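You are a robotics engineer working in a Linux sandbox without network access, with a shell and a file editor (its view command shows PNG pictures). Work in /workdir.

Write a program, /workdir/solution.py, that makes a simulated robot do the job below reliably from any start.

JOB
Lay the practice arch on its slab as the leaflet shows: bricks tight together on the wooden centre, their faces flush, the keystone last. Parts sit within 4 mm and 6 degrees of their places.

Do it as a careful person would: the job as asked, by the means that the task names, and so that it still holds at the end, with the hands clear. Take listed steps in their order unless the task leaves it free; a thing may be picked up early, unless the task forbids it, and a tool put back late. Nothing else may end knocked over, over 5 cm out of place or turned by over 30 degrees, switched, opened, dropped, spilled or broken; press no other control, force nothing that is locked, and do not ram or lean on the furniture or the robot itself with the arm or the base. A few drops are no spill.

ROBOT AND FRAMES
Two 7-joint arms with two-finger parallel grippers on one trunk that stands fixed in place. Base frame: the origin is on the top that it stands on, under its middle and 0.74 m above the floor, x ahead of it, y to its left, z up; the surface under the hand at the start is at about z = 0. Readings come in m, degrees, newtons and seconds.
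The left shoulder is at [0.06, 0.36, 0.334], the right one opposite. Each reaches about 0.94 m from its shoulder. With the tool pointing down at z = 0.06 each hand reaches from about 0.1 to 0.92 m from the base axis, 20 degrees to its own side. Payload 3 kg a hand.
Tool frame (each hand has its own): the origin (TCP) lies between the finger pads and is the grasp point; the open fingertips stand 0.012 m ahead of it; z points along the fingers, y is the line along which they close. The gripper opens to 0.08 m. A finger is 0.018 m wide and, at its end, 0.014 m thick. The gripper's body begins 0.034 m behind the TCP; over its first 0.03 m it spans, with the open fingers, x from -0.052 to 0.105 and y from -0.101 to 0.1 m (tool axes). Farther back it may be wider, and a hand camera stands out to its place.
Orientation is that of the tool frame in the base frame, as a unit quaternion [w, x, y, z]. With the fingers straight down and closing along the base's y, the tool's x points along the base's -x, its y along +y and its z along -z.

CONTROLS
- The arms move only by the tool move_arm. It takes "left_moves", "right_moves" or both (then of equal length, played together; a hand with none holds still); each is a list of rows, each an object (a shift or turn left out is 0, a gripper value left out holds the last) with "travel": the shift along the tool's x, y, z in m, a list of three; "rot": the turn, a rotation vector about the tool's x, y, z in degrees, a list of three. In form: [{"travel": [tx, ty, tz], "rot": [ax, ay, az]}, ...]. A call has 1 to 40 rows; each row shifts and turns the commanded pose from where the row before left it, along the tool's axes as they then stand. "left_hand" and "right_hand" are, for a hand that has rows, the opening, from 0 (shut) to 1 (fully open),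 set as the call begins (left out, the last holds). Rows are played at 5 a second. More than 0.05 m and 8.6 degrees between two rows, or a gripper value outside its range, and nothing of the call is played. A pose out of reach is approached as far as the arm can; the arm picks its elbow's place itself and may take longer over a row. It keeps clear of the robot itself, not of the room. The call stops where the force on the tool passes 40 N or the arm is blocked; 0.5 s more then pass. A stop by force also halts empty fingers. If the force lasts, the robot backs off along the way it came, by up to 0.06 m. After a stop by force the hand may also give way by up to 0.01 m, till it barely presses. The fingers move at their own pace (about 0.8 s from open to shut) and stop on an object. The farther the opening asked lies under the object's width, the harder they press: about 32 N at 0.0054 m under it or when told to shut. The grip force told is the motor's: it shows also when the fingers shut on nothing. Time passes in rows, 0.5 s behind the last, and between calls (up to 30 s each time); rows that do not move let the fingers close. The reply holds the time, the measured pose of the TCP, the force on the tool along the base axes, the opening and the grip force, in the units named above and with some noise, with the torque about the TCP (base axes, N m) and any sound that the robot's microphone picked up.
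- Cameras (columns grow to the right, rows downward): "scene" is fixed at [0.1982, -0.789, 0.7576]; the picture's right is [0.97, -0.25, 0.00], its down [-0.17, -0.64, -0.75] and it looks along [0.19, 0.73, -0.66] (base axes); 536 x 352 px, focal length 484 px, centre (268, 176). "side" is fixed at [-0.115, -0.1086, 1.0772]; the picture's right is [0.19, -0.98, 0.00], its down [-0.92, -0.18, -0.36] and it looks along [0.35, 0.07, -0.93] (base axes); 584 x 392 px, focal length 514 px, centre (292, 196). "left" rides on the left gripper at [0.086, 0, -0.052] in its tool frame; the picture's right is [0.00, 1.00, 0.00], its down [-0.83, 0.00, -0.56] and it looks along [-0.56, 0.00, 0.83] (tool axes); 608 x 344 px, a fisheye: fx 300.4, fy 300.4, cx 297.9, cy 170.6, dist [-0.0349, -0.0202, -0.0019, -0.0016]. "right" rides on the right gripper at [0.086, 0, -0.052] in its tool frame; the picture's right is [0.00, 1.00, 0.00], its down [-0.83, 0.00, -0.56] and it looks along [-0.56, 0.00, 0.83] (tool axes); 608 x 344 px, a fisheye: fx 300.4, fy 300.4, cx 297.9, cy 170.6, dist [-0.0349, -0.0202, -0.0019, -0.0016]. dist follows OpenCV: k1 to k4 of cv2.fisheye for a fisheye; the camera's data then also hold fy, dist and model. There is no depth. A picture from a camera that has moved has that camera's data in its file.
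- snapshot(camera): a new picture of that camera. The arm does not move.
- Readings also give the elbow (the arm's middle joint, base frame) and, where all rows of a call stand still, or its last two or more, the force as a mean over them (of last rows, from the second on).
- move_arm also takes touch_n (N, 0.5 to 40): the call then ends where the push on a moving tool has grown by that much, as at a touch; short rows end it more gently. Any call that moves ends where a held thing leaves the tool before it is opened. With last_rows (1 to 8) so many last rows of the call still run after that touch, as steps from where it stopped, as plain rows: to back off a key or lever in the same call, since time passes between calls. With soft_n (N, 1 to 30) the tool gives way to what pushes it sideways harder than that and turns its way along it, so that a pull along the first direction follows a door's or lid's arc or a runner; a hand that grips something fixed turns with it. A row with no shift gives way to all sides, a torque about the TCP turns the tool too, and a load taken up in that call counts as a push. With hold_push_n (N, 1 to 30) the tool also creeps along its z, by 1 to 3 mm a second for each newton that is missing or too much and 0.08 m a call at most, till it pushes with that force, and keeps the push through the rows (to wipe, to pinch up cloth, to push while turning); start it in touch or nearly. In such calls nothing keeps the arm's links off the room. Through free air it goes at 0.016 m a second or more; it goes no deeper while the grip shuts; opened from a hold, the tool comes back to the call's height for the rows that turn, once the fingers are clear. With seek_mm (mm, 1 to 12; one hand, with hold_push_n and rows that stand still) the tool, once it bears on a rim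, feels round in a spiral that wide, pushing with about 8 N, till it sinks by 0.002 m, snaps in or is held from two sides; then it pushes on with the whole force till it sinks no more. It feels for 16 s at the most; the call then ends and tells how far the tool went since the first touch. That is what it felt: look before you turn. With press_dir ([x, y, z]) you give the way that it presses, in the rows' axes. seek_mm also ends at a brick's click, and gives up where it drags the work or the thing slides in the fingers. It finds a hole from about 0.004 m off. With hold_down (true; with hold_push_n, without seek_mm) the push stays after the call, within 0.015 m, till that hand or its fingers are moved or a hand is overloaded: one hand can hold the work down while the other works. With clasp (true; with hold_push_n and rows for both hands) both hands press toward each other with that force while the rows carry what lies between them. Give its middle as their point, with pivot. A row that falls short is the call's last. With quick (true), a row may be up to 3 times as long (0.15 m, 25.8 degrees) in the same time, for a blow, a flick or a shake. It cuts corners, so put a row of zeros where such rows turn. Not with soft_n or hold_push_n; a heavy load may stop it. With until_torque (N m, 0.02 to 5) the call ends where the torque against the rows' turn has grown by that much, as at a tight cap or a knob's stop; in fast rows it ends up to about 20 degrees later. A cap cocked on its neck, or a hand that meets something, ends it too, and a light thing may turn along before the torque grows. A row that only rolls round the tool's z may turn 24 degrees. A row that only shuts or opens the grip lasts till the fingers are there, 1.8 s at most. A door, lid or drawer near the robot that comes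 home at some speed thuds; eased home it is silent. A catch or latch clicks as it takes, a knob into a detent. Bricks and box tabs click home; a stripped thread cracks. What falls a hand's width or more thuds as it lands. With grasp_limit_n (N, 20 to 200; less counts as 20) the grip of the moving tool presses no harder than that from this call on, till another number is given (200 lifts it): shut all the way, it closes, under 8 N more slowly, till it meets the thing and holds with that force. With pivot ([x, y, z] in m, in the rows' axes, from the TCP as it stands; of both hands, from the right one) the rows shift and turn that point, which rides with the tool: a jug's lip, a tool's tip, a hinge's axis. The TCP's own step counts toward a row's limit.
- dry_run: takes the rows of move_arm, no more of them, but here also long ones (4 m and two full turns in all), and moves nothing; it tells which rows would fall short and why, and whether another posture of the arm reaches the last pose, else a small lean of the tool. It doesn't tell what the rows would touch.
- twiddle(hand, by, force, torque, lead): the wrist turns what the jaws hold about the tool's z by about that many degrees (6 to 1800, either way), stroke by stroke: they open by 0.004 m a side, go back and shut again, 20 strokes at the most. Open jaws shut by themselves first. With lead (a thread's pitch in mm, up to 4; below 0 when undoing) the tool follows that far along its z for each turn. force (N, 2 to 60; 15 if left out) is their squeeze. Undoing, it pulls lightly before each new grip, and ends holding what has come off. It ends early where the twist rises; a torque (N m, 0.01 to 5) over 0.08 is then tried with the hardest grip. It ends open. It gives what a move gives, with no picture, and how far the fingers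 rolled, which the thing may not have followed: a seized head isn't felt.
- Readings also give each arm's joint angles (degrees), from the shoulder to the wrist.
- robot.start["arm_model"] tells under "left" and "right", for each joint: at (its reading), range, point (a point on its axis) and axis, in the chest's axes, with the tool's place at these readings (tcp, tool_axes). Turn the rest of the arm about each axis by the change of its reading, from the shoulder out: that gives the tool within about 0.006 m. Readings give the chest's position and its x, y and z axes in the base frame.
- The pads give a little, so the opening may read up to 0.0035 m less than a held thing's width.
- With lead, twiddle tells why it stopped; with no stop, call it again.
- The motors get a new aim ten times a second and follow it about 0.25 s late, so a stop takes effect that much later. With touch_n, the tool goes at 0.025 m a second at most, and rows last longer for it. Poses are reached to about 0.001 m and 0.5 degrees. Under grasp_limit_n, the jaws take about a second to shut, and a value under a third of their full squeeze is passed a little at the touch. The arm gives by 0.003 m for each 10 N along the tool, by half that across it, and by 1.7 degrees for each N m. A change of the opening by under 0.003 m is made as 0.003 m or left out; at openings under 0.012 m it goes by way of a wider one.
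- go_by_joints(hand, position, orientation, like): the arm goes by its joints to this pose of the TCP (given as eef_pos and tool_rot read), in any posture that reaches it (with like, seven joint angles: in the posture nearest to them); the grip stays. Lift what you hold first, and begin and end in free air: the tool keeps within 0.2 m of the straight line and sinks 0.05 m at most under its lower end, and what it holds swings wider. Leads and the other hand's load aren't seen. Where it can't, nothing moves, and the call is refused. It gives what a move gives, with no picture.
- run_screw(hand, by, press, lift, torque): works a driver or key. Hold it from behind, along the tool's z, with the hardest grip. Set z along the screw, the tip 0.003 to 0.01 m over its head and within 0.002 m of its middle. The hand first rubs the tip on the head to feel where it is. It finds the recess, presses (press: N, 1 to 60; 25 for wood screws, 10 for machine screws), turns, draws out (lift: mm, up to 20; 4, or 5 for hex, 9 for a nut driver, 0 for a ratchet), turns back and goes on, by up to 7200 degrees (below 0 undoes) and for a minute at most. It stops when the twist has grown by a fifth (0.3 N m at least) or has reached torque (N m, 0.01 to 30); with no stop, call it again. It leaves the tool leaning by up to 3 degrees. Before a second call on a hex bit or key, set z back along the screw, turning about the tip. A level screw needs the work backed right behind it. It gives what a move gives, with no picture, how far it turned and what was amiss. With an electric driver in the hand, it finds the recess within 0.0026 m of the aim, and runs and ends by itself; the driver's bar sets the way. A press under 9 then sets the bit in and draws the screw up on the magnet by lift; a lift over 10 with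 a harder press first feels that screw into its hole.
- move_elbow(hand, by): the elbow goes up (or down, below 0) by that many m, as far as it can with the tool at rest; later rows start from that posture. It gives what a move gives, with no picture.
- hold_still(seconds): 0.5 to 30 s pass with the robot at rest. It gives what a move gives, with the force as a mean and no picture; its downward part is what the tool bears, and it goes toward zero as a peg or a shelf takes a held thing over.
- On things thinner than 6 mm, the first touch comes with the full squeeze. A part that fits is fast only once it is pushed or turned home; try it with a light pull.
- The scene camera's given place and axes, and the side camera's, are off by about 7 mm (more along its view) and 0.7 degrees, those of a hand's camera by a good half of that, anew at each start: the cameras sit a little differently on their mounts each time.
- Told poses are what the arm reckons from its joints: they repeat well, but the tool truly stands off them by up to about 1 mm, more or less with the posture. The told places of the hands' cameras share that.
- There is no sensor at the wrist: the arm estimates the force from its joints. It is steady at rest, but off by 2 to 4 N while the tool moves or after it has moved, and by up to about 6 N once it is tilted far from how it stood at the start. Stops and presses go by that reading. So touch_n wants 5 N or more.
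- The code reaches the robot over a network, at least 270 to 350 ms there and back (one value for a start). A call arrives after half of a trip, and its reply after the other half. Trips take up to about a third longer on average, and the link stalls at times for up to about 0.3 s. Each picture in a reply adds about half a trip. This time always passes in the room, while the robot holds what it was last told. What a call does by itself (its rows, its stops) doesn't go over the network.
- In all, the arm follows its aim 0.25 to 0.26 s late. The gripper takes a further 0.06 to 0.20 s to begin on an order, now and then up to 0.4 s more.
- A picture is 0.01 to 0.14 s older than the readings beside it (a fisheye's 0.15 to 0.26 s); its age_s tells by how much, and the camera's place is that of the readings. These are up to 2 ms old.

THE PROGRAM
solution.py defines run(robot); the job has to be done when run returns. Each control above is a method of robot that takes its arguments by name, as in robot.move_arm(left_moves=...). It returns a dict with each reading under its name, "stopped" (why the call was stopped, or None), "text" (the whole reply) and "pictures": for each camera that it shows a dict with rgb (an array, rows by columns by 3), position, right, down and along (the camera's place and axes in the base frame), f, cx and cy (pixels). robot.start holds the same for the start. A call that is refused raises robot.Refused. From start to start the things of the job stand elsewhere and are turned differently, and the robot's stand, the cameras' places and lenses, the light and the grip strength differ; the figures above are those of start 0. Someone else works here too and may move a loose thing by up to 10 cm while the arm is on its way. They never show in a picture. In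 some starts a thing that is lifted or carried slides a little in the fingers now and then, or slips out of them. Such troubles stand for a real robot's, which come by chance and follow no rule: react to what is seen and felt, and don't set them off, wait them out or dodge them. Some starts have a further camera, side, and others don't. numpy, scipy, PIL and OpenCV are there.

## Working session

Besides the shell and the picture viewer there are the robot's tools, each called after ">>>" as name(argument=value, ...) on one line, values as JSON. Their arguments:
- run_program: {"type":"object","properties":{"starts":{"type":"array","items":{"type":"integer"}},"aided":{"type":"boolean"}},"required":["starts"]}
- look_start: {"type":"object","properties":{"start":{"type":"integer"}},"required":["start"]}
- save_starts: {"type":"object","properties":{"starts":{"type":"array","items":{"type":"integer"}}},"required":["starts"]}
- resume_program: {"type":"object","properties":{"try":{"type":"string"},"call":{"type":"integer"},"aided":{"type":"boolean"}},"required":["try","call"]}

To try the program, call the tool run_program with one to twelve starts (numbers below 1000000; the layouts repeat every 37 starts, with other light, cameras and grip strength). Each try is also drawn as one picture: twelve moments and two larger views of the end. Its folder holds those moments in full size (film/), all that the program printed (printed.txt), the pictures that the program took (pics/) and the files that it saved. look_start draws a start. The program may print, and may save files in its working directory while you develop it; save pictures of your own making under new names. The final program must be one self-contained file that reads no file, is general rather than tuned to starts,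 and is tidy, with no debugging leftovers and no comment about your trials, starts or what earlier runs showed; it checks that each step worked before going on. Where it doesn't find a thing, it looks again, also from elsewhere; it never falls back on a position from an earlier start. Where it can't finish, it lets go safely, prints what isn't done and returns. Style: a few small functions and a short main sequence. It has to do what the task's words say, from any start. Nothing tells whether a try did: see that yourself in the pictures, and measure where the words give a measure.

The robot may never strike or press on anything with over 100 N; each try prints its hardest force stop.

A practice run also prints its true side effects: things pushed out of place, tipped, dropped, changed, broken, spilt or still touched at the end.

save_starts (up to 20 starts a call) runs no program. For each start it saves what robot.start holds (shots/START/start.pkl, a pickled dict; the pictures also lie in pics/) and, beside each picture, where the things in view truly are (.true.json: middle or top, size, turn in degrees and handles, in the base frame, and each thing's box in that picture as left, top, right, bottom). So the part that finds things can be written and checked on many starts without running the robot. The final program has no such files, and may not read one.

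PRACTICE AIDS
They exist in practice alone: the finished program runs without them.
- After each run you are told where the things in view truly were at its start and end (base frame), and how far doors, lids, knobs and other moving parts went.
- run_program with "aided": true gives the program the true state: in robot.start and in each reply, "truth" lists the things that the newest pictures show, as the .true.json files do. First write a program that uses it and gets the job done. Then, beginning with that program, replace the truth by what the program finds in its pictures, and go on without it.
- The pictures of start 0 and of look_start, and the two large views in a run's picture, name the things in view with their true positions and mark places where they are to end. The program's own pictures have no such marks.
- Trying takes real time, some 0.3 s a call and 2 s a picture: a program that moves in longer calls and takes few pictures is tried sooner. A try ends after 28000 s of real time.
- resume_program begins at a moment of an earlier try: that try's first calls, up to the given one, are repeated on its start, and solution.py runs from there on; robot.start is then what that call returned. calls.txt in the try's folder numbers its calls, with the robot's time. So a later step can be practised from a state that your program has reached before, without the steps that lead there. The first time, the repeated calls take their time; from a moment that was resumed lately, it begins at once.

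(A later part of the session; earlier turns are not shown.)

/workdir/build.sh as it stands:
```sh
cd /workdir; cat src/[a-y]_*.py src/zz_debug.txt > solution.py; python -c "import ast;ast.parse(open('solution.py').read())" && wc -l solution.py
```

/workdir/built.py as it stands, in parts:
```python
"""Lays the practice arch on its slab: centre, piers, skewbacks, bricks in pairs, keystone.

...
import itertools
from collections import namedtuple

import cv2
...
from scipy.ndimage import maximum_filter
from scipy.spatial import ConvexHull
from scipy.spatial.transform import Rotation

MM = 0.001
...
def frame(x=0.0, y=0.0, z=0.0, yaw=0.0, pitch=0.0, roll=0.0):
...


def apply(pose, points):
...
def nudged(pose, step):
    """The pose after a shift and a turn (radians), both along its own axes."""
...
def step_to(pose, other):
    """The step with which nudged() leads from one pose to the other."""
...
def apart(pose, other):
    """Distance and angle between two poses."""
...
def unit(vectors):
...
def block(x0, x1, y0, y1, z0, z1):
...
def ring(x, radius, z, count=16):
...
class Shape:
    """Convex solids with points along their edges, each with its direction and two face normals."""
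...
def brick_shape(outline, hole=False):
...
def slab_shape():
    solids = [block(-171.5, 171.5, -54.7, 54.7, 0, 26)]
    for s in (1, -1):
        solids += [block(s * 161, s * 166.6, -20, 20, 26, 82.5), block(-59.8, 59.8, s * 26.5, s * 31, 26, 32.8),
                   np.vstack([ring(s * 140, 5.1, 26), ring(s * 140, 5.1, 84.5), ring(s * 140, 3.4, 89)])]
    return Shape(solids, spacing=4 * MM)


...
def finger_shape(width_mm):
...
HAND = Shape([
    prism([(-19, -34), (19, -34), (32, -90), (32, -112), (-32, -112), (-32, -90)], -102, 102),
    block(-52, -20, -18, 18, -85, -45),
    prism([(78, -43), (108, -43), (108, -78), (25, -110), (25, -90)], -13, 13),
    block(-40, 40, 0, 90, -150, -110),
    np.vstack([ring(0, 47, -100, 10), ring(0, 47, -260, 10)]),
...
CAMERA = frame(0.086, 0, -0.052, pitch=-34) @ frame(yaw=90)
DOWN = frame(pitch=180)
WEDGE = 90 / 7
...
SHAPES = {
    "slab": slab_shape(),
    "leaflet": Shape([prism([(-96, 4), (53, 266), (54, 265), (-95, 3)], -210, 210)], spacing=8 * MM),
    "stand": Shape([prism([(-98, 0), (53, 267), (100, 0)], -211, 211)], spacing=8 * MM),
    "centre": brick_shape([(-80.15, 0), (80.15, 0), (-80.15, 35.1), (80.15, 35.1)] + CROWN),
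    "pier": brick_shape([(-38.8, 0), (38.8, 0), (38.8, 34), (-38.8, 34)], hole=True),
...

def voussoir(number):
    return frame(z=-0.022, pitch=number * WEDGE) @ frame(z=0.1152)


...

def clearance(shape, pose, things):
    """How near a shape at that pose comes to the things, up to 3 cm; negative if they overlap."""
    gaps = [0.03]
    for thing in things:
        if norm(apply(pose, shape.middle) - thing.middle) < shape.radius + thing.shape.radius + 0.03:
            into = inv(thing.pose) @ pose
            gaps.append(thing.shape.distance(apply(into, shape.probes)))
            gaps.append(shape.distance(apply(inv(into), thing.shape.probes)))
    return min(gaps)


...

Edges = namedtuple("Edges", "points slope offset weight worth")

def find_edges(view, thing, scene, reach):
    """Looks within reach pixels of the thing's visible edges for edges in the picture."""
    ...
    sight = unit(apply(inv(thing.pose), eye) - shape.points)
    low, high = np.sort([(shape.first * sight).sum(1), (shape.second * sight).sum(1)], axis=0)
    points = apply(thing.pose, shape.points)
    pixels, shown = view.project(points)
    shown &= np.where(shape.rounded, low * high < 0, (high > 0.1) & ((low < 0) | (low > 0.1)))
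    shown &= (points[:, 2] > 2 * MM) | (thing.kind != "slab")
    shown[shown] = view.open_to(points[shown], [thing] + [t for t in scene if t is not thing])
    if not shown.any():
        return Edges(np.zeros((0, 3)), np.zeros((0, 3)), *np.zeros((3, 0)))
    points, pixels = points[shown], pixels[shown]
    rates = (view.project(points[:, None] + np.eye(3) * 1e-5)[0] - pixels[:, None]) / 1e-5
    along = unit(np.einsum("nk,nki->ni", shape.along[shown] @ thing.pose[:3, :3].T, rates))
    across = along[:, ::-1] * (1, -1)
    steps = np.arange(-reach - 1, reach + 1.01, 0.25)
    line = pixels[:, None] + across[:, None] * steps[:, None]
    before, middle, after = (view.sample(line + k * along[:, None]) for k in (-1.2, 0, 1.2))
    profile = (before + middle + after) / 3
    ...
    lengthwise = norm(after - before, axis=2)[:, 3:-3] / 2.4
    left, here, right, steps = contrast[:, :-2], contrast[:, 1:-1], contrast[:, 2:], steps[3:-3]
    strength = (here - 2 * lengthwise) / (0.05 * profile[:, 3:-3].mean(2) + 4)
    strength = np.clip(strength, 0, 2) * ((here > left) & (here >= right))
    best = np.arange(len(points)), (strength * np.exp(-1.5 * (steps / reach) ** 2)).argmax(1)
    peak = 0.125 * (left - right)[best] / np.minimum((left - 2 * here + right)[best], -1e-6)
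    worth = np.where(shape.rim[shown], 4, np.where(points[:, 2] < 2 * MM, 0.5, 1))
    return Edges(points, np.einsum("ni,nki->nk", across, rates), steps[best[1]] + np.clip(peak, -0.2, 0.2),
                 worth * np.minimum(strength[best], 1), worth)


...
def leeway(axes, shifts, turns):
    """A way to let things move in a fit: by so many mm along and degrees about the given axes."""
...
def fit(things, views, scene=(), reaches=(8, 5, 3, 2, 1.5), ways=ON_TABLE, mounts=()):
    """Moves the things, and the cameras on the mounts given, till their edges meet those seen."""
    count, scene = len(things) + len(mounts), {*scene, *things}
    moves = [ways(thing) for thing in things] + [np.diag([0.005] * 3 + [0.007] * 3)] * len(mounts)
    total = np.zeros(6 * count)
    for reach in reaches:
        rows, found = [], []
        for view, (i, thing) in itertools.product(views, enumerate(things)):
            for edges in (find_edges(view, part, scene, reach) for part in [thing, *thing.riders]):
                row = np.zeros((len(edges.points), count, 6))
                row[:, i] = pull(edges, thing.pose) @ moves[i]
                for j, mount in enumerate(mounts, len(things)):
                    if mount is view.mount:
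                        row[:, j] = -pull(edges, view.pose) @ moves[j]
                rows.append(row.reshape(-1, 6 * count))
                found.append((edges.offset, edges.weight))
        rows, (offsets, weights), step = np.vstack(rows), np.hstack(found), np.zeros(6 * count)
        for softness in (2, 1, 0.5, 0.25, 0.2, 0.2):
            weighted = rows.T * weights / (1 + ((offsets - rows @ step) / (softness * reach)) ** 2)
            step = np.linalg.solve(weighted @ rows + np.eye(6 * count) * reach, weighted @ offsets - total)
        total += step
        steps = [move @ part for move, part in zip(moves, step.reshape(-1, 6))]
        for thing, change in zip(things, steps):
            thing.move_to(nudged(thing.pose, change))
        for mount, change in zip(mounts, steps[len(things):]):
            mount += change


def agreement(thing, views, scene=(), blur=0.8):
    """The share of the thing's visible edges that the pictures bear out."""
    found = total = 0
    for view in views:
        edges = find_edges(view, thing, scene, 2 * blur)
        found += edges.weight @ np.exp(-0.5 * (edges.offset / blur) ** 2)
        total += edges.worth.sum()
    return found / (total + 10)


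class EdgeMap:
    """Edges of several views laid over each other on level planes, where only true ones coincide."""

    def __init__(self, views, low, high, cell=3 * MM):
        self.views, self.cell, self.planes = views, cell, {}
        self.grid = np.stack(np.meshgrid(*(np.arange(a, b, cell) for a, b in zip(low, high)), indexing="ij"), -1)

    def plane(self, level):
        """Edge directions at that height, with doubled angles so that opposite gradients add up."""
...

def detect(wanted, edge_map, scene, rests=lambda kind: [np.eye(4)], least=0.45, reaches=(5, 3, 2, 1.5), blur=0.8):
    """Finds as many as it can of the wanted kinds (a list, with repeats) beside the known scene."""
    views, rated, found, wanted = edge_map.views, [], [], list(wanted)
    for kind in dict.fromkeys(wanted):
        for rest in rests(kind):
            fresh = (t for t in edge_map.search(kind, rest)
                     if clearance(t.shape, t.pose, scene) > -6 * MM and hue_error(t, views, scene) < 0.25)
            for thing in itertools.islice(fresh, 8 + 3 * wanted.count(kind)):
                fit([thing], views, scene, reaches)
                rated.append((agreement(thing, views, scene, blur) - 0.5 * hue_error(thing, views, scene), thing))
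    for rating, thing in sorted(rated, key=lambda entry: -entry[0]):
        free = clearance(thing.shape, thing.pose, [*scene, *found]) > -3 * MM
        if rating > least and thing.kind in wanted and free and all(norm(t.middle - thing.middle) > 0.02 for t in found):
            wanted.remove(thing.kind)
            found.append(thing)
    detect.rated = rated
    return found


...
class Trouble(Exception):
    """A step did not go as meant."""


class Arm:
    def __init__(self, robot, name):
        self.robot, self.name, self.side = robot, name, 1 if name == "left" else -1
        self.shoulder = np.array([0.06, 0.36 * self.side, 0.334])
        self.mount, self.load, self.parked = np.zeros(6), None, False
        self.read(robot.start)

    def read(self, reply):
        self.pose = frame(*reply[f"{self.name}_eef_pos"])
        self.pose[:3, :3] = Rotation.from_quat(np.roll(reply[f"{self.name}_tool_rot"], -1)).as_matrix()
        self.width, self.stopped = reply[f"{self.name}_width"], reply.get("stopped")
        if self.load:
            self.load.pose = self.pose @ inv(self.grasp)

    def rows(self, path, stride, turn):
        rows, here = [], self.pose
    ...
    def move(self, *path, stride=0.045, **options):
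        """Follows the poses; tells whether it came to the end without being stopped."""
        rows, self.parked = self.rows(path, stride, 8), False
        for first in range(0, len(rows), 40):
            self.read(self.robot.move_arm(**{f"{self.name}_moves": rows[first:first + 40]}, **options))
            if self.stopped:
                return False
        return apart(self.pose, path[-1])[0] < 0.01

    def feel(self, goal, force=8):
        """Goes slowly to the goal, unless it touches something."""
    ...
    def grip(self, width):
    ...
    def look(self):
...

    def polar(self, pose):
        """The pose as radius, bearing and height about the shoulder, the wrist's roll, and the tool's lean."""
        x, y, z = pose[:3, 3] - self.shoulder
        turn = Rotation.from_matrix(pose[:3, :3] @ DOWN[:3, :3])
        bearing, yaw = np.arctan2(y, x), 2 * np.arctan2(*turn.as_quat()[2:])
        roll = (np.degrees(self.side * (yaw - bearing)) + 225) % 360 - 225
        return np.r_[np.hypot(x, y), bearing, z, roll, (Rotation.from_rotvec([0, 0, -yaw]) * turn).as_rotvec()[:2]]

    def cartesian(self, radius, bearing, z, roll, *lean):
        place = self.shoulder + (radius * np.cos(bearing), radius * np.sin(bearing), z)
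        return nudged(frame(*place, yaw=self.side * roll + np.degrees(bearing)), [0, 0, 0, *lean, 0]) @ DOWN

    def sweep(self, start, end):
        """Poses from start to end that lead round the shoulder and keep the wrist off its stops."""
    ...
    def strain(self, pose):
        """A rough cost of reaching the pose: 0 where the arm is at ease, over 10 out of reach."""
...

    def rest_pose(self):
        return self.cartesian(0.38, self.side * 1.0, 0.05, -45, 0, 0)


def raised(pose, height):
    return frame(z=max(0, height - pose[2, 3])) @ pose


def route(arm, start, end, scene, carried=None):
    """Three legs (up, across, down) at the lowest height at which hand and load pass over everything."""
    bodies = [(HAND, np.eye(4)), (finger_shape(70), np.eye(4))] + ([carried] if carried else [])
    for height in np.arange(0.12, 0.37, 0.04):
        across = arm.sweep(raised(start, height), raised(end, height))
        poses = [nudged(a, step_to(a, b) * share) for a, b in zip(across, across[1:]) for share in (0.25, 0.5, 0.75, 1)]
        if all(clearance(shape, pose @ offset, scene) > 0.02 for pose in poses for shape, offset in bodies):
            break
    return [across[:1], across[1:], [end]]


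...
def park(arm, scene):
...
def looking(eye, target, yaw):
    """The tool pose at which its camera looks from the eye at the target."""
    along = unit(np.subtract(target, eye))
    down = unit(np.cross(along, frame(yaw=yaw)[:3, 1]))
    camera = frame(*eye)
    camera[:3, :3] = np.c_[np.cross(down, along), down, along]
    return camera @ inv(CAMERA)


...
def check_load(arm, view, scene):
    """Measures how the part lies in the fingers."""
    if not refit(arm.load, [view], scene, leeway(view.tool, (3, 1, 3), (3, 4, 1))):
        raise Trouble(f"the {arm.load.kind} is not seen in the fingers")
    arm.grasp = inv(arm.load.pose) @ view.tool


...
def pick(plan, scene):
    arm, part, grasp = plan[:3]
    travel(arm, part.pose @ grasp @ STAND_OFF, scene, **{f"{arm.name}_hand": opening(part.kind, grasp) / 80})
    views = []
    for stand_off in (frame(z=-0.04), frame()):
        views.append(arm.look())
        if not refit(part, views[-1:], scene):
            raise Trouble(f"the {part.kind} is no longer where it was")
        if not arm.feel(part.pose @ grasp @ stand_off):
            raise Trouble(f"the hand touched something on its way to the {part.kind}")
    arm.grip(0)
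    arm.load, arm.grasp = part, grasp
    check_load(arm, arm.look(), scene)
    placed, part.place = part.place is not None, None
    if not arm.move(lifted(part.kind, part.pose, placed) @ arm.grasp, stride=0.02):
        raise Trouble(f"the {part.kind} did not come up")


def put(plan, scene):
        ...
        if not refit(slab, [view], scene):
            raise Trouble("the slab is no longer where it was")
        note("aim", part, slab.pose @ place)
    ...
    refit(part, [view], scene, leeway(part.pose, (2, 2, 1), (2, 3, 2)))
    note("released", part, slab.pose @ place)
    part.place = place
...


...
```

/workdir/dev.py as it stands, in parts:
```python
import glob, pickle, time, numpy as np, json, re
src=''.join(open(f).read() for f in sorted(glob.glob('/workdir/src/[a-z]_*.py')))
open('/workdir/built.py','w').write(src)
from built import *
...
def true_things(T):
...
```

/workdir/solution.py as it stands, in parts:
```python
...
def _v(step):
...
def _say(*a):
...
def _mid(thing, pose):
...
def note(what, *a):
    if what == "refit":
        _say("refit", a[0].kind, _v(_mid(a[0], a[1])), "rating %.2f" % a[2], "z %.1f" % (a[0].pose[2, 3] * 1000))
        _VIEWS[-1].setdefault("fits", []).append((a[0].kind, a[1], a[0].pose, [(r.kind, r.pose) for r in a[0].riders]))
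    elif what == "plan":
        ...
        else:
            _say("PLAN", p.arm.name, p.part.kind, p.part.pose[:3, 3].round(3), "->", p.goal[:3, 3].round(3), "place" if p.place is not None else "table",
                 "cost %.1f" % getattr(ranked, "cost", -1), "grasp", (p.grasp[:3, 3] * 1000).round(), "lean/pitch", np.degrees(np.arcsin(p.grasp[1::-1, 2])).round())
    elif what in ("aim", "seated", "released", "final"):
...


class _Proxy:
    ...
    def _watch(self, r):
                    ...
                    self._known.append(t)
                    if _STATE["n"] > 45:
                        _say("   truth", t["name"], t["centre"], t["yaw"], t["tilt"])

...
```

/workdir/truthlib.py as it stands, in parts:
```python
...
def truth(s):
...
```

```bash
cd /workdir && cp -r src src_v1 && python - <<'E'
import re
p='src/a_geometry.py'; s=open(p).read()
s=s.replace("from collections import namedtuple\n","from collections import Counter, namedtuple\n")
s=s.replace("from scipy.spatial import ConvexHull\n","from scipy.spatial import ConvexHull, KDTree\n")
s=s.replace('''    solids = [block(-171.5, 171.5, -54.7, 54.7, 0, 26)]
    for s in (1, -1):
        solids += [block(s * 161, s * 166.6, -20, 20, 26, 82.5), block(-59.8, 59.8, s * 26.5, s * 31, 26, 32.8),
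                   np.vstack([ring(s * 140, 5.1, 26), ring(s * 140, 5.1, 84.5), ring(s * 140, 3.4, 89)])]
''','''    solids = [block(-171.8, 171.8, -54.6, 54.6, 0, 26.4)]
    for s in (1, -1):
        solids += [block(s * 161.2, s * 166.4, -19.5, 19.5, 26.4, 82.5), block(-59.8, 59.8, s * 26.6, s * 30.6, 26.4, 32.8),
                   np.vstack([ring(s * 140, 5.1, 26.4), ring(s * 140, 5.1, 85.3), ring(s * 140, 3.4, 89.2)])]
''')
s=s.replace('''    "centre": brick_shape(''','''    "wall": Shape([block(110, 300, -1200, 1200, 0, 1000)], spacing=1),
    "centre": brick_shape(''')
a=s.index("def voussoir"); b=s.index("def clearance")
s=s[:a]+'''def lying(kind, pitch, roll):
    """The pose of a part that is tipped that way and lies on the table over the origin."""
    pose = frame(pitch=pitch, roll=roll)
    corners = apply(pose, SHAPES[kind].corners)
    return frame(*-(corners.min(0) + corners.max(0))[:2] / 2, -corners[:, 2].min()) @ pose


RESTS = {kind: [lying(kind, *tip) for tip in [(0, 0), *tips]] for kind, tips in {  # ever farther from upright
    "slab": [], "leaflet": [], "centre": [(90, 0), (-90, 0), (180, 0), (0, 90)], "pier": [(90, 0), (-90, 0), (0, 90)],
    "skewback": [(90, 0), (180, 0), (0, 90), (0, -90), (-135, 0)],
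    "brick": [(83.5, 0), (-83.5, 0), (0, 90), (180, 0)], "keystone": [(83.5, 0), (-83.5, 0), (0, 90), (180, 0)],
}.items()}
RESTS["leaflet"] = [np.eye(4)]

BED = frame(z=0.0268)
PLACES = {  # (kind, number counted from the middle) -> pose in the slab's frame
    ("centre", 0): BED,
    **{(kind, side): BED @ frame(yaw=90 - 90 * side) @ frame(0.121, 0, z)
       for kind, z in (("pier", 0), ("skewback", 0.034)) for side in (1, -1)},
    **{("brick" if number else "keystone", number): BED @ frame(z=-0.048, pitch=number * WEDGE) @ frame(z=0.1152)
       for number in (3, -3, 2, -2, 1, -1, 0)},
}
STEPS = [list(step) for _, step in itertools.groupby(PLACES, lambda place: (place[0], abs(place[1])))]


class Thing:
    def __init__(self, kind, pose):
        self.kind, self.shape, self.pose = kind, SHAPES[kind], pose
        self.riders = []  # what has been laid on it
        self.place, self.askew, self.lays = None, False, 0

    @property
    def middle(self):
        return apply(self.pose, self.shape.middle)

    def move_to(self, pose):
        for rider in self.riders:
            rider.pose = pose @ inv(self.pose) @ rider.pose
        self.pose = pose

    def off(self, pose):
        """How far its middle is from where it would be at that pose, and by what angle it is turned."""
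        return norm(apply(pose, self.shape.middle) - self.middle), apart(pose, self.pose)[1]


'''+s[b:]
s=s.replace('''    "slab": [], "leaflet": [], "centre"''','''    "slab": [], "centre"''')
open(p,'w').write(s)

p='src/b_vision.py'; s=open(p).read()
s=s.replace('"points slope offset weight worth"','"points slope offset weight worth crosswise"')
s=s.replace("*np.zeros((3, 0)))","*np.zeros((4, 0)))")
s=s.replace("worth * np.minimum(strength[best], 1), worth)","worth * np.minimum(strength[best], 1), worth, abs(shape.along[shown, 1]) > 0.7)")
s=s.replace('''            for edges in (find_edges(view, part, scene, reach) for part in [thing, *thing.riders]):
''','''            for part in [thing, *thing.riders]:
                edges = find_edges(view, part, scene, reach)
''').replace("found.append((edges.offset, edges.weight))","found.append((edges.offset, edges.weight * (1 if part is thing else 0.3)))")
a=s.index("def agreement"); b=s.index("class EdgeMap")
s=s[:a]+'''def agreement(thing, views, scene=(), blur=1.0):
    """The share of the thing's visible edges that the pictures bear out, and how much edge is visible.

    Edges that run one way can't make up for a lack of those that run the other way.
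    """
    found, total = np.zeros(2), np.zeros(2)
    for view in views:
        edges = find_edges(view, thing, scene, 2 * blur)
        groups = np.array([edges.crosswise, 1 - edges.crosswise])
        found += groups @ (edges.weight * np.exp(-0.5 * (edges.offset / blur) ** 2))
        total += groups @ edges.worth
    agreement.parts = found / (total + 3), total
    return min(found.sum() / (total.sum() + 10), 1.6 * min((found + 1) / (total + 3))), total.sum()


def measure(thing, views, scene, ways, starts=()):
    """Fits the thing anew, also from shifted starts; tells whether it is about where it was thought to be."""
    before, results = thing.pose, []
    for start in [np.eye(4), *starts]:
        thing.move_to(start @ before)
        fit([thing], views, scene, ways=ways)
        rating = agreement(thing, views, scene)[0] - 0.05 * bool(results)
        results.append((rating, thing.pose))
        if rating > 0.62:
            break
    rating, pose = max(results, key=lambda result: result[0])
    thing.move_to(pose)
    note("refit", thing, before, rating, len(results), views, scene)
    thing.move_to(pose if rating > 0.4 else before)
    return rating > 0.4


'''+s[b:]
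s=s.replace("def detect(wanted, edge_map, scene, rests=lambda kind: [np.eye(4)], least","def detect(wanted, edge_map, scene, tipped=False, least")
s=s.replace("for rest in rests(kind):","for rest in RESTS[kind][:None if tipped else 1]:")
s=s.replace("rated.append((agreement(thing, views, scene, blur) - 0.5","rated.append((agreement(thing, views, scene, blur)[0] - 0.5")
open(p,'w').write(s)

p='src/c_arm.py'; s=open(p).read()
s=s.replace('''    """A step did not go as meant."""
''','''    """A step did not go as meant; the spot is where to look for what has changed."""

    def __init__(self, what, spot):
        super().__init__(what)
        self.spot = np.array([*spot[:2], 0.03])
''')
a=s.index("    def polar"); b=s.index("    def cartesian")
s=s[:a]+'''    def polar(self, pose):
        """The pose as radius, bearing and height about the shoulder, the wrist's roll, and the tool's lean."""
        x, y, z = pose[:3, 3] - self.shoulder
        turn = pose[:3, :3] * (-1, 1, -1)
        bearing, yaw = np.arctan2(y, x), np.arctan2(turn[1, 0] - turn[0, 1], turn[0, 0] + turn[1, 1])
        roll = (np.degrees(self.side * (yaw - bearing)) + 225) % 360 - 225
        lean = complex(-turn[1, 2], turn[0, 2]) * np.exp(-1j * yaw) / np.sinc(np.arccos(min(turn[2, 2], 1)) / np.pi)
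        return np.array([np.hypot(x, y), bearing, z, roll, lean.real, lean.imag])

'''+s[b:]
a=s.index("    def rest_pose"); b=s.index("def raised")
s=s[:a]+'''    def park(self, scene):
        """Goes out of the other arm's way, and into a posture from which the table is easy to reach."""
        if not self.parked:
            pose = self.cartesian(0.46, self.side * 1.0, 0.05, -45, 0, 0)
            self.travel(pose, scene)
            quaternion = np.roll(Rotation.from_matrix(pose[:3, :3]).as_quat(), 1)
            self.read(self.robot.go_by_joints(hand=self.name, position=pose[:3, 3].tolist(), orientation=quaternion.tolist(),
                                              like=[-57, -15, 0, 130, 0, 65, -45]))
            self.parked = True

    def travel(self, end, scene, **options):
        """Takes the hand and its load over everything to the end pose."""
        for leg in route(self, self.pose, end, scene, self.load, self.grasp):
            distance, angle = apart(self.pose, leg[-1])
            if distance > 2 * MM or angle > 1:
                if not self.move(*leg, stride=0.035 if self.load else 0.045, **options):
                    raise Trouble(f"the {self.name} arm was held up on its way", self.pose[:3, 3])


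'''+s[b:]
s=s.replace("self.mount, self.load, self.parked = np.zeros(6), None, False","self.mount, self.load, self.grasp, self.parked = np.zeros(6), None, None, False")
s=s.replace('''        if self.load:
            self.load.pose = self.pose @ inv(self.grasp)

    def rows''','''        if self.load:
            self.load.pose = self.pose @ inv(self.grasp)

    def rows''')
s=s.replace('''            if self.stopped:
                return False
''','''            if self.load and (self.width < 0.02 or "left the" in (self.stopped or "")):
                raise Trouble(f"the {self.load.kind} has slipped from the fingers", self.pose[:3, 3])
            if self.stopped:
                return False
''')
a=s.index("def route")
s=s[:a]+'''def headroom(pose, scene, load=None, grasp=None):
    """How near the hand at that pose, with its load, comes to other things."""
    bodies = [(HAND, pose), (finger_shape(70), pose)] + ([(load.shape, pose @ inv(grasp))] if load else [])
    return min(clearance(*body, [t for t in scene if t is not load]) for body in bodies)


def route(arm, start, end, scene, load=None, grasp=None):
    """Three legs (up, across, down) at the lowest height at which hand and load pass over everything."""
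    scene = [t for t in scene if t.kind != "wall"]
    for height in np.arange(0.12, 0.37, 0.04):
        across = arm.sweep(raised(start, height), raised(end, height))
        poses = (nudged(a, step_to(a, b) * share) for a, b in zip(across, across[1:]) for share in (0.25, 0.5, 0.75, 1))
        if all(headroom(pose, scene, load, grasp) > 0.02 for pose in poses):
            break
    return [across[:1], across[1:], [end]]
'''
open(p,'w').write(s)
E
cat > src/d_plan.py <<'E'


# ---------------------------------------------------------------- planning

Plan = namedtuple("Plan", "cost arm part grasp goal place")  # without a place, the goal is a pose on the table
GRIP_POINTS = {  # x and z of where the pads go for laying, in mm, the best first
    "centre": [(0, 50), (0, 59)], "pier": [(-10, 26), (0, 30), (-22, 30)], "skewback": [(10, 26), (10, 33), (22, 33)],
    "brick": [(0, 40), (0, 49)], "keystone": [(0, 54), (0, 64)],
}
PAD_ROOM = {  # x and z, in mm, at which the pads bear fully whichever way they close
    "centre": [(0,), (12, 33, 55)], "pier": [(-28, -14, 0, 14, 28), (8, 17, 27)], "skewback": [(10, 20, 30), (8, 19, 31)],
    "brick": [(-8, 0, 8), (14, 28, 40, 48)], "keystone": [(-8, 0, 8), (16, 36, 54, 64)],
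}
LIFT = {"centre": 0.04, "pier": 0.076, "skewback": 0.045, "brick": 0.062, "keystone": 0.062}  # frees it from its place
STAND_OFF = frame(z=-0.10)


@functools.cache
def laying_grasps(kind):
    """Tool poses in a part's frame that hold it from its top by its two flat faces, each with a cost."""
    return [(2 * min(rank, 1) + (pitch / 30) ** 2, frame(x * MM, 0, z * MM, pitch=pitch) @ frame(yaw=yaw) @ DOWN)
            for rank, (x, z) in enumerate(GRIP_POINTS[kind]) for pitch in range(-32, 33, 8) for yaw in (0, 180)]


def shifting_grasps(part, rest):
    """Grasps by either pair of opposite faces that come from above both now and when the part has that rest."""
    xs, zs = PAD_ROOM[part.kind]
    choices = [(0, np.eye(4), itertools.product(xs, [0], zs))]
    if part.kind in ("brick", "keystone"):
        choices.append((1, frame(yaw=90), itertools.product([0], (-14, 0, 14), zs)))
    else:
        choices.append((1, frame(roll=90), itertools.product(xs, (-14, 0, 14), zs[1:2])))
    for cost, faces, points in choices:
        points = np.array(list(points)) * MM
        for pitch, lean, yaw in itertools.product(range(0, 360, 8), (0, 8, -8, 15, -15), (0, 180)):
            turn = faces @ frame(roll=lean) @ frame(pitch=pitch) @ frame(yaw=yaw) @ DOWN
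            if max((pose @ turn)[2, 2] for pose in (part.pose, rest)) < (-0.8 if lean else -0.5):
                for point in points:
                    sway = norm((point - part.shape.middle) @ part.pose[:2, :3].T)
                    yield cost + 0.5 * abs(lean) + (sway / 0.02) ** 2, frame(*point) @ turn


def opening(kind, grasp):
    """How far the fingers open, in mm, to pass the part."""
    span = apply(inv(grasp), SHAPES[kind].points)
    return min(80, round(2 * abs(span[span[:, 2] < 0.014, 1]).max(initial=0) / MM + 8))


def lifted(kind, pose, place):
    """The pose of a part that has been drawn out of its place, or lifted off the table."""
    return pose @ frame(z=LIFT[kind]) if place else frame(z=0.05) @ pose


def crowding(part, pose, grasp, place, scene):
    """A cost for how narrowly the hand passes things as it takes or leaves the part at that pose."""
    tool, others, fingers = pose @ grasp, [t for t in scene if t is not part], finger_shape(opening(part.kind, grasp))
    poses = [tool, tool @ frame(z=-0.03), tool @ frame(z=-0.06), tool @ STAND_OFF, lifted(part.kind, pose, place) @ grasp]
    body = min(apply(tool, HAND.corners)[:, 2].min(), clearance(HAND, tool, [Thing(part.kind, pose)]))
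    tips = apply(tool, fingers.corners)[:, 2].min()
    for passed in poses:
        if body < 2 * MM or tips < 0:
            break
        body, tips = min(body, clearance(HAND, passed, others)), min(tips, clearance(fingers, passed, others))
    if body < 2 * MM or tips < 0:
        return np.inf
    return max(0, 3 - body / 0.005) ** 2 + max(0, 2 - tips / 0.002) ** 2


def ranked(plans, scene, limit):
    """Those of the plans that stay under the limit with the room for the hand counted in, the cheapest first."""
    heap = [(plan.cost, number, int(plan.arm.load is plan.part), plan) for number, plan in enumerate(plans) if plan.cost < limit]
    heapq.heapify(heap)
    while heap:
        cost, number, checked, plan = heapq.heappop(heap)
        if checked == 2:
            yield plan._replace(cost=cost)
            continue
        pose, place = [(plan.part.pose, plan.part.place), (plan.goal, plan.place)][checked]
        cost += crowding(plan.part, pose, plan.grasp, place, scene)
        if cost < limit:
            heapq.heappush(heap, (cost, number, checked + 1, plan))


def holds(arms, part, grasps):
    """Ways to take the part as cost, arm and grasp; just one if it is held already."""
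    held = [(0, arm, arm.grasp) for arm in arms if arm.load is part]
    return held or [(cost + arm.strain(part.pose @ grasp), arm, grasp) for cost, grasp in grasps for arm in arms]


def layings(site, parts, places):
    """Plans that take one of the parts straight to one of the places."""
    for part, place in itertools.product(parts, places):
        goal = site.slab.pose @ PLACES[place]
        for cost, arm, grasp in holds(site.arms, part, laying_grasps(part.kind)):
            yield Plan(cost + arm.strain(goal @ grasp), arm, part, grasp, goal, place)


def free_spots(site, part):
    """The roomiest points among the things on the table."""
    grid = np.stack(np.meshgrid(*(np.arange(a, b, 0.01) for a, b in zip(*TABLE)), indexing="ij"), -1)
    taken = np.vstack([apply(t.pose, t.shape.probes)[:, :2] for t in site.scene if t is not part])
    room = KDTree(taken).query(grid)[0] * (grid @ site.area[:, :2].T + site.area[:, 2] < 0).all(-1)
    tops = (room == maximum_filter(room, 7)) & (room > part.shape.radius + 0.005)
    return [frame(*spot) for spot in grid[tops][np.argsort(-room[tops])[:10]]]


def shiftings(site, part, limit):
    """Plans that set the part down on a free spot, nearer to upright if it isn't."""
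    rests = RESTS[part.kind]
    now = np.argmax([rest[2, :3] @ part.pose[2, :3] for rest in rests])
    spots = [spot @ frame(yaw=yaw) for spot in free_spots(site, part) for yaw in range(0, 360, 45)]
    spots = [spot for spot in spots if clearance(part.shape, spot, [t for t in site.scene if t is not part]) > 0.01]
    for rest in rests[:max(now, 1)]:
        nowhere = frame(x=-9) @ rest
        takes = (Plan(cost, arm, part, grasp, nowhere, None) for cost, arm, grasp in holds(site.arms, part, shifting_grasps(part, rest)))
        for take in itertools.islice(ranked(takes, site.scene, limit), 0, 16, 2):
            cost = take.arm.strain(part.pose @ take.grasp)
            plans = [take._replace(cost=cost + take.arm.strain(spot @ rest @ take.grasp) + norm(spot[:3, 3] - part.middle),
                                   goal=spot @ rest) for spot in spots]
            yield from itertools.islice(ranked(plans, site.scene, limit), 6)


def helps(site, shifting, parts, places, limit):
    """Whether one of the parts could be laid after that shifting."""
    part, before = shifting.part, shifting.part.pose
    if part in parts and before[2, 2] < 0.9:
        return True
    part.pose = shifting.goal
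    found = any(ranked(layings(site, [part] if part in parts else near(part, before, parts), places), site.scene, limit))
    part.pose = before
    return found


def near(part, pose, things):
    return [t for t in things if t is not part and norm(t.middle - apply(pose, part.shape.middle)) < 0.2]


def plans_for(site, parts, places):
    """Roomy ways to get on before narrow ones: lay a part, else shift it, else shift a part that is in the way."""
    held = [arm.load for arm in site.arms if arm.load]
    if held:
        yield from ranked(layings(site, set(held) & set(parts), places), site.scene, 40)
        yield from shiftings(site, held[0], 40)
        return
    loose = [t for t in site.scene if t.kind in LIFT and not t.place and t not in parts]
    for limit in (8, 16, 40):
        yield from ranked(layings(site, parts, places), site.scene, limit)
        for part in dict.fromkeys([*parts, *(t for part in parts for t in near(part, part.pose, loose))]):
            if not part.place:
                yield from (plan for plan in shiftings(site, part, limit) if helps(site, plan, parts, places, limit))


def lookout(plan, scene):
    """A pose over the plan's place and to one side of it, from which the load does not hide the slab."""
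    arm, part, _, grasp = plan.arm, plan.part, None, plan.grasp
    poses = [frame(z=0.09) @ lifted(part.kind, plan.goal, plan.place) @ frame(y=y) @ grasp for y in (0.09, -0.09, 0.05, -0.05)]
    costs = [arm.strain(pose) + 99 * (headroom(pose, scene, part, grasp) < 0.025) + extra for pose, extra in zip(poses, (0, 0, 2, 2))]
    return poses[np.argmin(costs)]


def whole_path(plan, scene):
    _, arm, part, grasp, goal, place = plan
    path, over = [arm.pose], lifted(part.kind, goal, place) @ grasp
    if not arm.load:
        pick = part.pose @ grasp
        path += [*sum(route(arm, arm.pose, pick @ STAND_OFF, scene), []), pick, lifted(part.kind, part.pose, part.place) @ grasp]
    for stop in [lookout(plan, scene), over] if place else [over]:
        path += sum(route(arm, path[-1], stop, scene, part, grasp), [])
    return [*path, goal @ grasp, goal @ grasp @ STAND_OFF]


def choose(site, parts, places):
    """The first plan that its arm can follow, or None."""
    failed = []
    for plan in plans_for(site, parts, places):
        poses = plan.part.pose @ plan.grasp, plan.goal @ plan.grasp
        alike = (all(np.less(apart(a, b), (0.03, 12)).all() for a, b in zip(poses, others)) for arm, others in failed if arm is plan.arm)
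        if not any(alike):
            if plan.arm.reaches(whole_path(plan, site.scene)):
                return plan
            failed.append((plan.arm, poses))
    return None
E
cat > src/e_job.py <<'E'


# ---------------------------------------------------------------- keeping track of things

SURVEY = [  # eye, target and yaw for the left hand; the right hand's are their mirror images
    ((0.42, 0.55, 0.45), (0.45, 0.58, 0), 0), ((0.42, 0.55, 0.40), (0.22, 0.62, 0), -130),
    ((0.40, 0.33, 0.45), (0.38, 0.25, 0), -90), ((0.42, 0.12, 0.40), (0.20, 0.10, 0), -170),
    ((0.42, 0.08, 0.45), (0.47, 0.08, 0), -15),
]
TABLE = (-0.1, -1.0), (0.8, 0.8)
ROUGHLY_LEVEL = leeway(np.eye(4), (5, 5, 0.7), (0.1, 0.1, 2))


class Site:
    """The arms, and what is known of the things on the table."""

    def __init__(self, robot):
        self.arms = [Arm(robot, "left"), Arm(robot, "right")]
        self.scene, self.slab, self.area = [], None, None
        self.surveys, self.inspected = 0, 0

    def missing(self):
        return list((Counter(kind for kind, _ in PLACES) - Counter(t.kind for t in self.scene)).elements())

    def forget(self, part):
        self.scene.remove(part)
        if part.place:
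            self.slab.riders.remove(part)

    def next_step(self):
        """The parts for the first of the leaflet's steps that is not done, and the places open to them."""
        laid = {part.place: part for part in self.slab.riders}
        for places in STEPS:
            for place in places:
                if place in laid and laid[place].askew and laid[place].lays < 3:
                    return [laid[place]], [place]
            if free := [place for place in places if place not in laid]:
                return [t for t in self.scene if t.kind == places[0][0] and not t.place], free
        return [], []


def looking(eye, target, yaw):
    """The tool pose at which its camera looks from the eye at the target."""
    along = unit(np.subtract(target, eye))
    down = unit(np.cross(along, frame(yaw=yaw)[:3, 1]))
    camera = frame(*eye)
    camera[:3, :3] = np.c_[np.cross(down, along), down, along]
    return camera @ inv(CAMERA)


def survey(site):
    """Looks over the whole table, from other places each time; the first time it calibrates the hand cameras."""
    views, mounts = [], [arm.mount for arm in site.arms]
    shift = apply(frame(yaw=137 * site.surveys), np.array([0.04 * bool(site.surveys), 0, 0]))
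    site.surveys += 1
    for arm in site.arms:
        arm.move(raised(arm.pose, 0.38))
    for arm in site.arms:
        arm.park(site.scene)
    for arm in site.arms:
        mirror = np.array([1, arm.side, 1])
        for eye, target, yaw in SURVEY:
            arm.travel(looking(eye * mirror + shift, target * mirror, yaw * arm.side), site.scene)
            views.append(arm.look())
        arm.park(site.scene)
    if site.slab:
        return take_stock(site, views, *TABLE)
    scene = detect(["slab"], EdgeMap(views, *TABLE, cell=5 * MM), [], least=0.3, reaches=(8, 5, 4), blur=2.5)
    if scene:
        fit(scene, views, reaches=(10, 8, 5, 3, 2, 1.5), mounts=mounts)
        leaflets = detect(["leaflet"] * 2, EdgeMap(views, (0.3, -1), (0.9, 1), cell=8 * MM), scene, least=0.5,
                          reaches=(20, 12, 8, 5, 3, 2), blur=1.2)
        fixed = [Thing("stand", leaflet.pose) for leaflet in leaflets]
        scene += detect(site.missing(), EdgeMap(views, *TABLE), scene + fixed)
        fit(scene, views, fixed, reaches=(2, 1.5, 1.5), mounts=mounts)
        site.area = ConvexHull(np.vstack([apply(t.pose, t.shape.corners)[:, :2] for t in scene])).equations
        site.slab, site.scene = scene[0], scene + fixed + [Thing("wall", frame(t.pose[0, 3])) for t in leaflets[:1]]


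def look_around(site, spot):
    """Looks at the spot from three sides, with the arm that is loaded or else nearer, and takes stock."""
    arm = min(site.arms, key=lambda arm: norm(spot - arm.shoulder) - 9 * bool(arm.load))
    site.arms[arm is site.arms[0]].park(site.scene)
    views = []
    for bearing in (60, 180, 300):
        eyes = [apply(frame(*spot, yaw=bearing + swing), np.array([0.13, 0, height])) for swing in (0, 35, -35) for height in (0.3, 0.4)]
        poses = sorted((looking(eye, spot, yaw) for eye in eyes for yaw in range(0, 360, 30)),
                       key=lambda pose: arm.strain(pose) + 10 * pose[2, 3])
        for pose in itertools.islice((p for p in poses if headroom(p, site.scene, arm.load, arm.grasp) > 0.029), 6):
            if arm.reaches(sum(route(arm, arm.pose, pose, site.scene, arm.load, arm.grasp), [])):
                arm.travel(pose, site.scene)
                views.append(arm.look())
                break
    if not arm.load:
        arm.park(site.scene)
    if views:
        take_stock(site, views, spot[:2] - 0.25, spot[:2] + 0.25)


def gone(thing, views, scene, ways=ROUGHLY_LEVEL):
    """Measures a thing anew if the views show enough of it; tells whether they show that it is not there."""
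    return agreement(thing, views, scene)[1] > 40 * len(views) ** 0.5 and not measure(thing, views, scene, ways)


def take_stock(site, views, low, high):
    """Forgets what the views show to be gone, and searches that part of the table for what is missing."""
    scene, slab = site.scene, site.slab
    def within(thing):
        return (low < thing.middle[:2]).all() and (thing.middle[:2] < high).all()
    for part in [t for t in scene if t.kind in LIFT and not t.place and within(t) and all(t is not a.load for a in site.arms)]:
        if gone(part, views, scene):
            site.forget(part)
    if within(slab):
        if gone(slab, views, scene):
            others = [t for t in scene if t is not slab and not t.place]
            for found in detect(["slab"], EdgeMap(views, low, high, cell=5 * MM), others, least=0.3, reaches=(8, 5, 3, 2)):
                slab.move_to(found.pose @ frame(yaw=180 * (apart(found.pose, slab.pose)[1] > 90)))
        if measure(slab, views, scene, ROUGHLY_LEVEL):
            for part in list(slab.riders):
                check_laid(site, part, views)
    found = detect(site.missing(), EdgeMap(views, low, high), scene, tipped=True)
    note("found", [(t.kind, t.middle.round(3), t.pose[2, :3].round(1)) for t in found], "missing before", site.missing())
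    scene += found


def check_laid(site, part, views):
    """Measures how a part sits in its place."""
    if gone(part, views, site.scene, leeway(part.pose, (2, 2, 1), (2, 3, 2))):
        site.forget(part)
    else:
        distance, angle = part.off(site.slab.pose @ PLACES[part.place])
        part.askew = distance > 3 * MM or angle > 4
        note("released", part, site.slab.pose @ PLACES[part.place])


# ---------------------------------------------------------------- handling parts

def check_load(arm, view, scene):
    """Measures how the part lies in the fingers, where it may have slid."""
    slides = [view.tool @ frame(x, 0, z, pitch=pitch) @ inv(view.tool)
              for x, z, pitch in [(0, 0.007, 0), (0.007, 0, 0), (-0.007, 0, 0), (0, 0, 12), (0, 0, -12), (0, 0.014, 0), (0, -0.007, 0)]]
    if agreement(arm.load, [view], scene)[1] > 30:
        if not measure(arm.load, [view], scene, leeway(view.tool, (3, 1, 3), (3, 4, 1)), slides):
            raise Trouble(f"the {arm.load.kind} is not seen in the fingers", view.tool[:3, 3])
        arm.grasp = inv(arm.load.pose) @ view.tool


def pick(site, plan):
    _, arm, part, grasp = plan[:4]
    scene, views = site.scene, []
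    arm.travel(part.pose @ grasp @ STAND_OFF, scene, **{f"{arm.name}_hand": opening(part.kind, grasp) / 80})
    for stand_off in (frame(z=-0.04), frame()):
        views.append(arm.look())
        if not measure(part, views, scene, ROUGHLY_LEVEL):
            raise Trouble(f"the {part.kind} is no longer where it was", part.middle)
        if not arm.feel(part.pose @ grasp @ stand_off):
            raise Trouble(f"the hand touched something on its way to the {part.kind}", part.middle)
    arm.grip(0)
    if arm.width < 0.02:
        raise Trouble(f"the fingers missed the {part.kind}", part.middle)
    arm.load, arm.grasp, above = part, grasp, lifted(part.kind, part.pose, part.place) @ grasp
    if part.place:
        part.place = None
        site.slab.riders.remove(part)
    if not arm.move(above, stride=0.02):
        raise Trouble(f"the {part.kind} did not come up", part.middle)
    check_load(arm, arm.look(), scene)


def let_go(arm):
    arm.grip((opening(arm.load.kind, arm.grasp) + 2) * MM)
    arm.load = None
    arm.move(arm.pose @ STAND_OFF, stride=0.025)


def set_down(site, plan):
    arm, part = plan.arm, plan.part
    arm.travel(lifted(part.kind, plan.goal, None) @ arm.grasp, site.scene)
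    check_load(arm, arm.look(), site.scene)
    arm.feel(plan.goal @ arm.grasp)
    if part.off(plan.goal)[0] > 4 * MM:
        raise Trouble(f"the {part.kind} touched something over the table", part.middle)
    let_go(arm)
    part.pose = plan.goal
    if gone(part, [arm.look()], site.scene):
        raise Trouble(f"the {part.kind} did not stay where it was put", part.middle)


def lay(site, plan):
    arm, part, slab, place = plan.arm, plan.part, site.slab, PLACES[plan.place]
    lift, views = LIFT[part.kind], []
    arm.travel(lookout(plan, site.scene), site.scene)
    for height in (lift, lift - 0.008 if part.kind in ("pier", "skewback") else 0.012, -0.5 * MM):
        views.append(arm.look())
        check_load(arm, views[-1], site.scene)
        if not measure(slab, views, site.scene, ROUGHLY_LEVEL):
            raise Trouble("the slab is no longer where it was", slab.middle)
        note("aim", part, slab.pose @ place)
        goal = slab.pose @ place @ frame(z=height) @ arm.grasp
        arm.travel(goal, site.scene) if height == lift else arm.feel(goal, 10)
    if part.kind == "keystone":
        arm.feel(goal, 20)
    note("seated", part, slab.pose @ place)
    if part.off(slab.pose @ place)[0] > 3 * MM:
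        arm.move(lifted(part.kind, part.pose, plan.place) @ arm.grasp, stride=0.02)
        raise Trouble(f"the {part.kind} did not go home", slab.middle)
    let_go(arm)
    part.place, part.lays = plan.place, part.lays + 1
    slab.riders.append(part)
    views = [arm.look()]
    measure(slab, views, site.scene, ROUGHLY_LEVEL)
    check_laid(site, part, views)
    if part.askew or part not in site.scene:
        raise Trouble(f"the {part.kind} does not sit right", slab.middle)


def recover(site, spot):
    """Frees empty hands, and finds out how things stand round the spot."""
    for arm in site.arms:
        if arm.load and arm.width < 0.02:
            site.forget(arm.load)
            arm.load = None
        if not arm.load and not arm.parked:
            arm.grip(max(arm.width + 0.002, 0.056))
            arm.move(arm.pose @ frame(z=-0.05), stride=0.02)
    if site.slab:
        look_around(site, spot)


def advance(site):
    """Does the next thing that is to be done; tells whether there was one."""
    parts, places = site.next_step() if site.slab else ([], [None])
    if len(places) == 0 or places == STEPS[-1]:
        if site.inspected != len(site.slab.riders):
            site.inspected = len(site.slab.riders)
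            look_around(site, site.slab.middle)
            return True
    if not places:
        return False
    plan = choose(site, parts, places) if parts else None
    note("plan", plan)
    if not plan:
        if site.surveys > 3:
            return False
        survey(site)
        return True
    if not plan.arm.load:
        pick(site, plan)
    (lay if plan.place else set_down)(site, plan)
    plan.arm.park(site.scene)
    return True


def run(robot):
    site, spot = Site(robot), None
    for _ in range(40):
        try:
            if spot is not None:
                recover(site, spot)
                spot = None
            if not advance(site):
                break
        except Trouble as trouble:
            print(trouble)
            note("TROUBLE", trouble)
            spot = trouble.spot
    for arm in site.arms:
        arm.park(site.scene)
    laid = [part.place for part in site.slab.riders if not part.askew] if site.slab else []
    undone = [f"{kind} {number:+d}" for kind, number in PLACES if (kind, number) not in laid]
    print("Not laid: " + ", ".join(undone) if undone else "The arch is laid.")
E
python - <<'E'
p='/workdir/src/zz_debug.txt'; s=open(p).read()
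s=s.replace('''        _say("refit", a[0].kind, _v(_mid(a[0], a[1])), "rating %.2f" % a[2], "z %.1f" % (a[0].pose[2, 3] * 1000))
''','''        agreement(a[0], a[4], a[5])
        _say("refit", a[0].kind, _v(_mid(a[0], a[1])), "rating %.2f" % a[2], "n%d" % a[3], agreement.parts[0].round(2), agreement.parts[1].round(), "z %.1f" % (a[0].pose[2, 3] * 1000))
''')
s=s.replace('''"place" if p.place is not None else "table",''','''p.place,''').replace('getattr(ranked, "cost", -1)','p.cost')
s=s.replace('''np.degrees(np.arcsin(p.grasp[1::-1, 2])).round())''','''np.degrees(np.arcsin(np.clip(p.grasp[1::-1, 2], -1, 1))).round(), "x", p.grasp[:3, 0].round(1))''')
s=s.replace('''_STATE["n"] > 45''','''_STATE["n"] > 45 and len(_VIEWS) > 10''')
open(p,'w').write(s)
p='/workdir/dev.py'; s=open(p).read()
s=s.replace("open('/workdir/built.py','w').write(src)","src+='\\ndef note(*a): pass\\n'\nif not os.path.exists('/workdir/built.py') or open('/workdir/built.py').read()!=src: open('/workdir/built.py','w').write(src)").replace("import glob,","import os, glob,")
open(p,'w').write(s)
E
cat > t9.py <<'E'
from dev import *
import sys
class FakeRobot:
    def __init__(s,n): s.start=pickle.load(open(f'shots/{n}/start.pkl','rb'))
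def make_site(s):
    T=true_things(truth(s)); site=Site(FakeRobot(s)); mov=[t for t in T if t.kind!='leaflet']; L=[t for t in T if t.kind=='leaflet']
    site.slab=mov[0]; site.area=ConvexHull(np.vstack([apply(t.pose,t.shape.corners)[:,:2] for t in mov])).equations
    site.scene=mov+[Thing('stand',t.pose) for t in L]+[Thing('wall',frame(L[0].pose[0,3]))]
    return site
def play(site):
    out=[]
    for _ in range(25):
        parts,places=site.next_step()
        if not places: break
        kind=places[0][0]
        if not parts:
            out.append('('+kind+' unseen)'); t=Thing(kind,site.slab.pose@PLACES[places[0]]); t.place=places[0]; site.scene.append(t); site.slab.riders.append(t); continue
        p=next(plans_for(site,parts,places),None)
        if p is None:
            out.append(f'**{kind}{parts[0].pose[:2,3]}**'); p=Plan(0,None,parts[0],None,site.slab.pose@PLACES[places[0]],places[0])
        else:
            lean=np.degrees(np.arcsin(abs((p.part.pose@p.grasp)[2,1])))
            out.append(f'{p.part.kind[0]}{p.arm.name[0].upper()}{p.cost:.0f}' if p.place else f'[{p.part.kind}{p.arm.name[0].upper()}{p.cost:.0f} L{lean:.0f} {"y" if abs(p.grasp[1,1])>.7 else "X"} {p.part.pose[:2,3]}>{p.goal[:2,3]}]')
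        p.part.pose,p.part.place=p.goal,p.place
        if p.place: site.slab.riders.append(p.part)
    return out
if __name__=='__main__':
  for s in (map(int,sys.argv[1:]) if len(sys.argv)>1 else range(37)):
    t0=time.time(); out=play(make_site(s)); print(s,round(time.time()-t0),' '.join(out),flush=True)
E
sh build.sh; export OMP_NUM_THREADS=1; python -c "import dev"; (timeout 560 python t9.py $(seq 0 2 36) > v/t9a.txt 2>&1 &) ; timeout 560 python t9.py $(seq 1 2 36) > v/t9b.txt 2>&1; sleep 5; sort -n v/t9a.txt v/t9b.txt
```

```text
1149 solution.py
0 2 cL6 pL2 pR5 sL0 sR2 bR1 bL1 bR0 bR5 [brickL0 L0 y [ 0.21 -0.19]>[ 0.06 -0.22]] bL2 [brickR1 L0 y [ 0.41 -0.3 ]>[ 0.44 -0.25]] bR7 kR1
1 2 cR1 pL2 pR8 sR1 sR1 bL1 bR2 bR2 bR0 bR8 [brickL1 L0 y [ 0.12 -0.15]>[ 0.09 -0.02]] bR0 kL0
2 4 cR1 pL2 pR6 sR0 sR0 bL1 bR3 bR0 bR3 bL3 bL5 [keystoneR9 L0 X [ 0.66 -0.2 ]>[ 0.55 -0.33]] kR1
3 24 [centreR1 L8 y [ 0.47 -0.53]>[ 0.2  -0.79]] cR3 pR3 pR9 sR0 sR3 bR1 bR4 bL7 [brickL0 L0 y [ 0.19 -0.27]>[ 0.33 -0.08]] bR0 [brickL0 L0 y [ 0.14 -0.16]>[ 0.12 -0.14]] bL4 [brickR7 L0 X [ 0.14 -0.51]>[ 0.07 -0.72]] bR1 kR3
4 3 cL4 pL2 [pierR2 L0 y [ 0.47 -0.34]>[ 0.32 -0.49]] pR7 sR1 sL1 bL1 bR3 bL4 bR7 [brickR0 L0 y [0.52 0.06]>[0.51 0.12]] bL0 [brickR6 L0 X [ 0.15 -0.47]>[ 0.33 -0.52]] bR7 kL5
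5 12 cL5 pR5 [pierR2 L0 y [0.4 0.2]>[0.4  0.23]] pL2 sR0 [keystoneL0 L0 y [ 0.27 -0.28]>[ 0.12 -0.18]] sL3 bL1 bL4 bL3 bR3 bL5 bR6 kL0
6 18 cR8 pL3 [keystoneR0 L0 y [ 0.52 -0.28]>[ 0.41 -0.39]] pR8 sR0 sL2 bR1 bL2 bR2 bR5 bL8 [brickL0 L0 X [0.47 0.09]>[0.43 0.3 ]] bL0 kR0
7 2 cL0 pR2 pL4 sL0 sR0 bL1 bR1 bL0 bR1 bL2 [brickL2 L0 y [ 0.32 -0.25]>[ 0.06 -0.23]] bL2 kL3
8 2 [centreR0 L0 y [ 0.45 -0.08]>[ 0.52 -0.26]] cR0 pL2 [pierL0 L0 y [ 0.24 -0.29]>[ 0.16 -0.3 ]] pL5 sL0 [skewbackL6 L0 y [ 0.23 -0.44]>[0.46 0.14]] sL0 bR1 bL3 bR0 bL1 bR0 bL0 kR2
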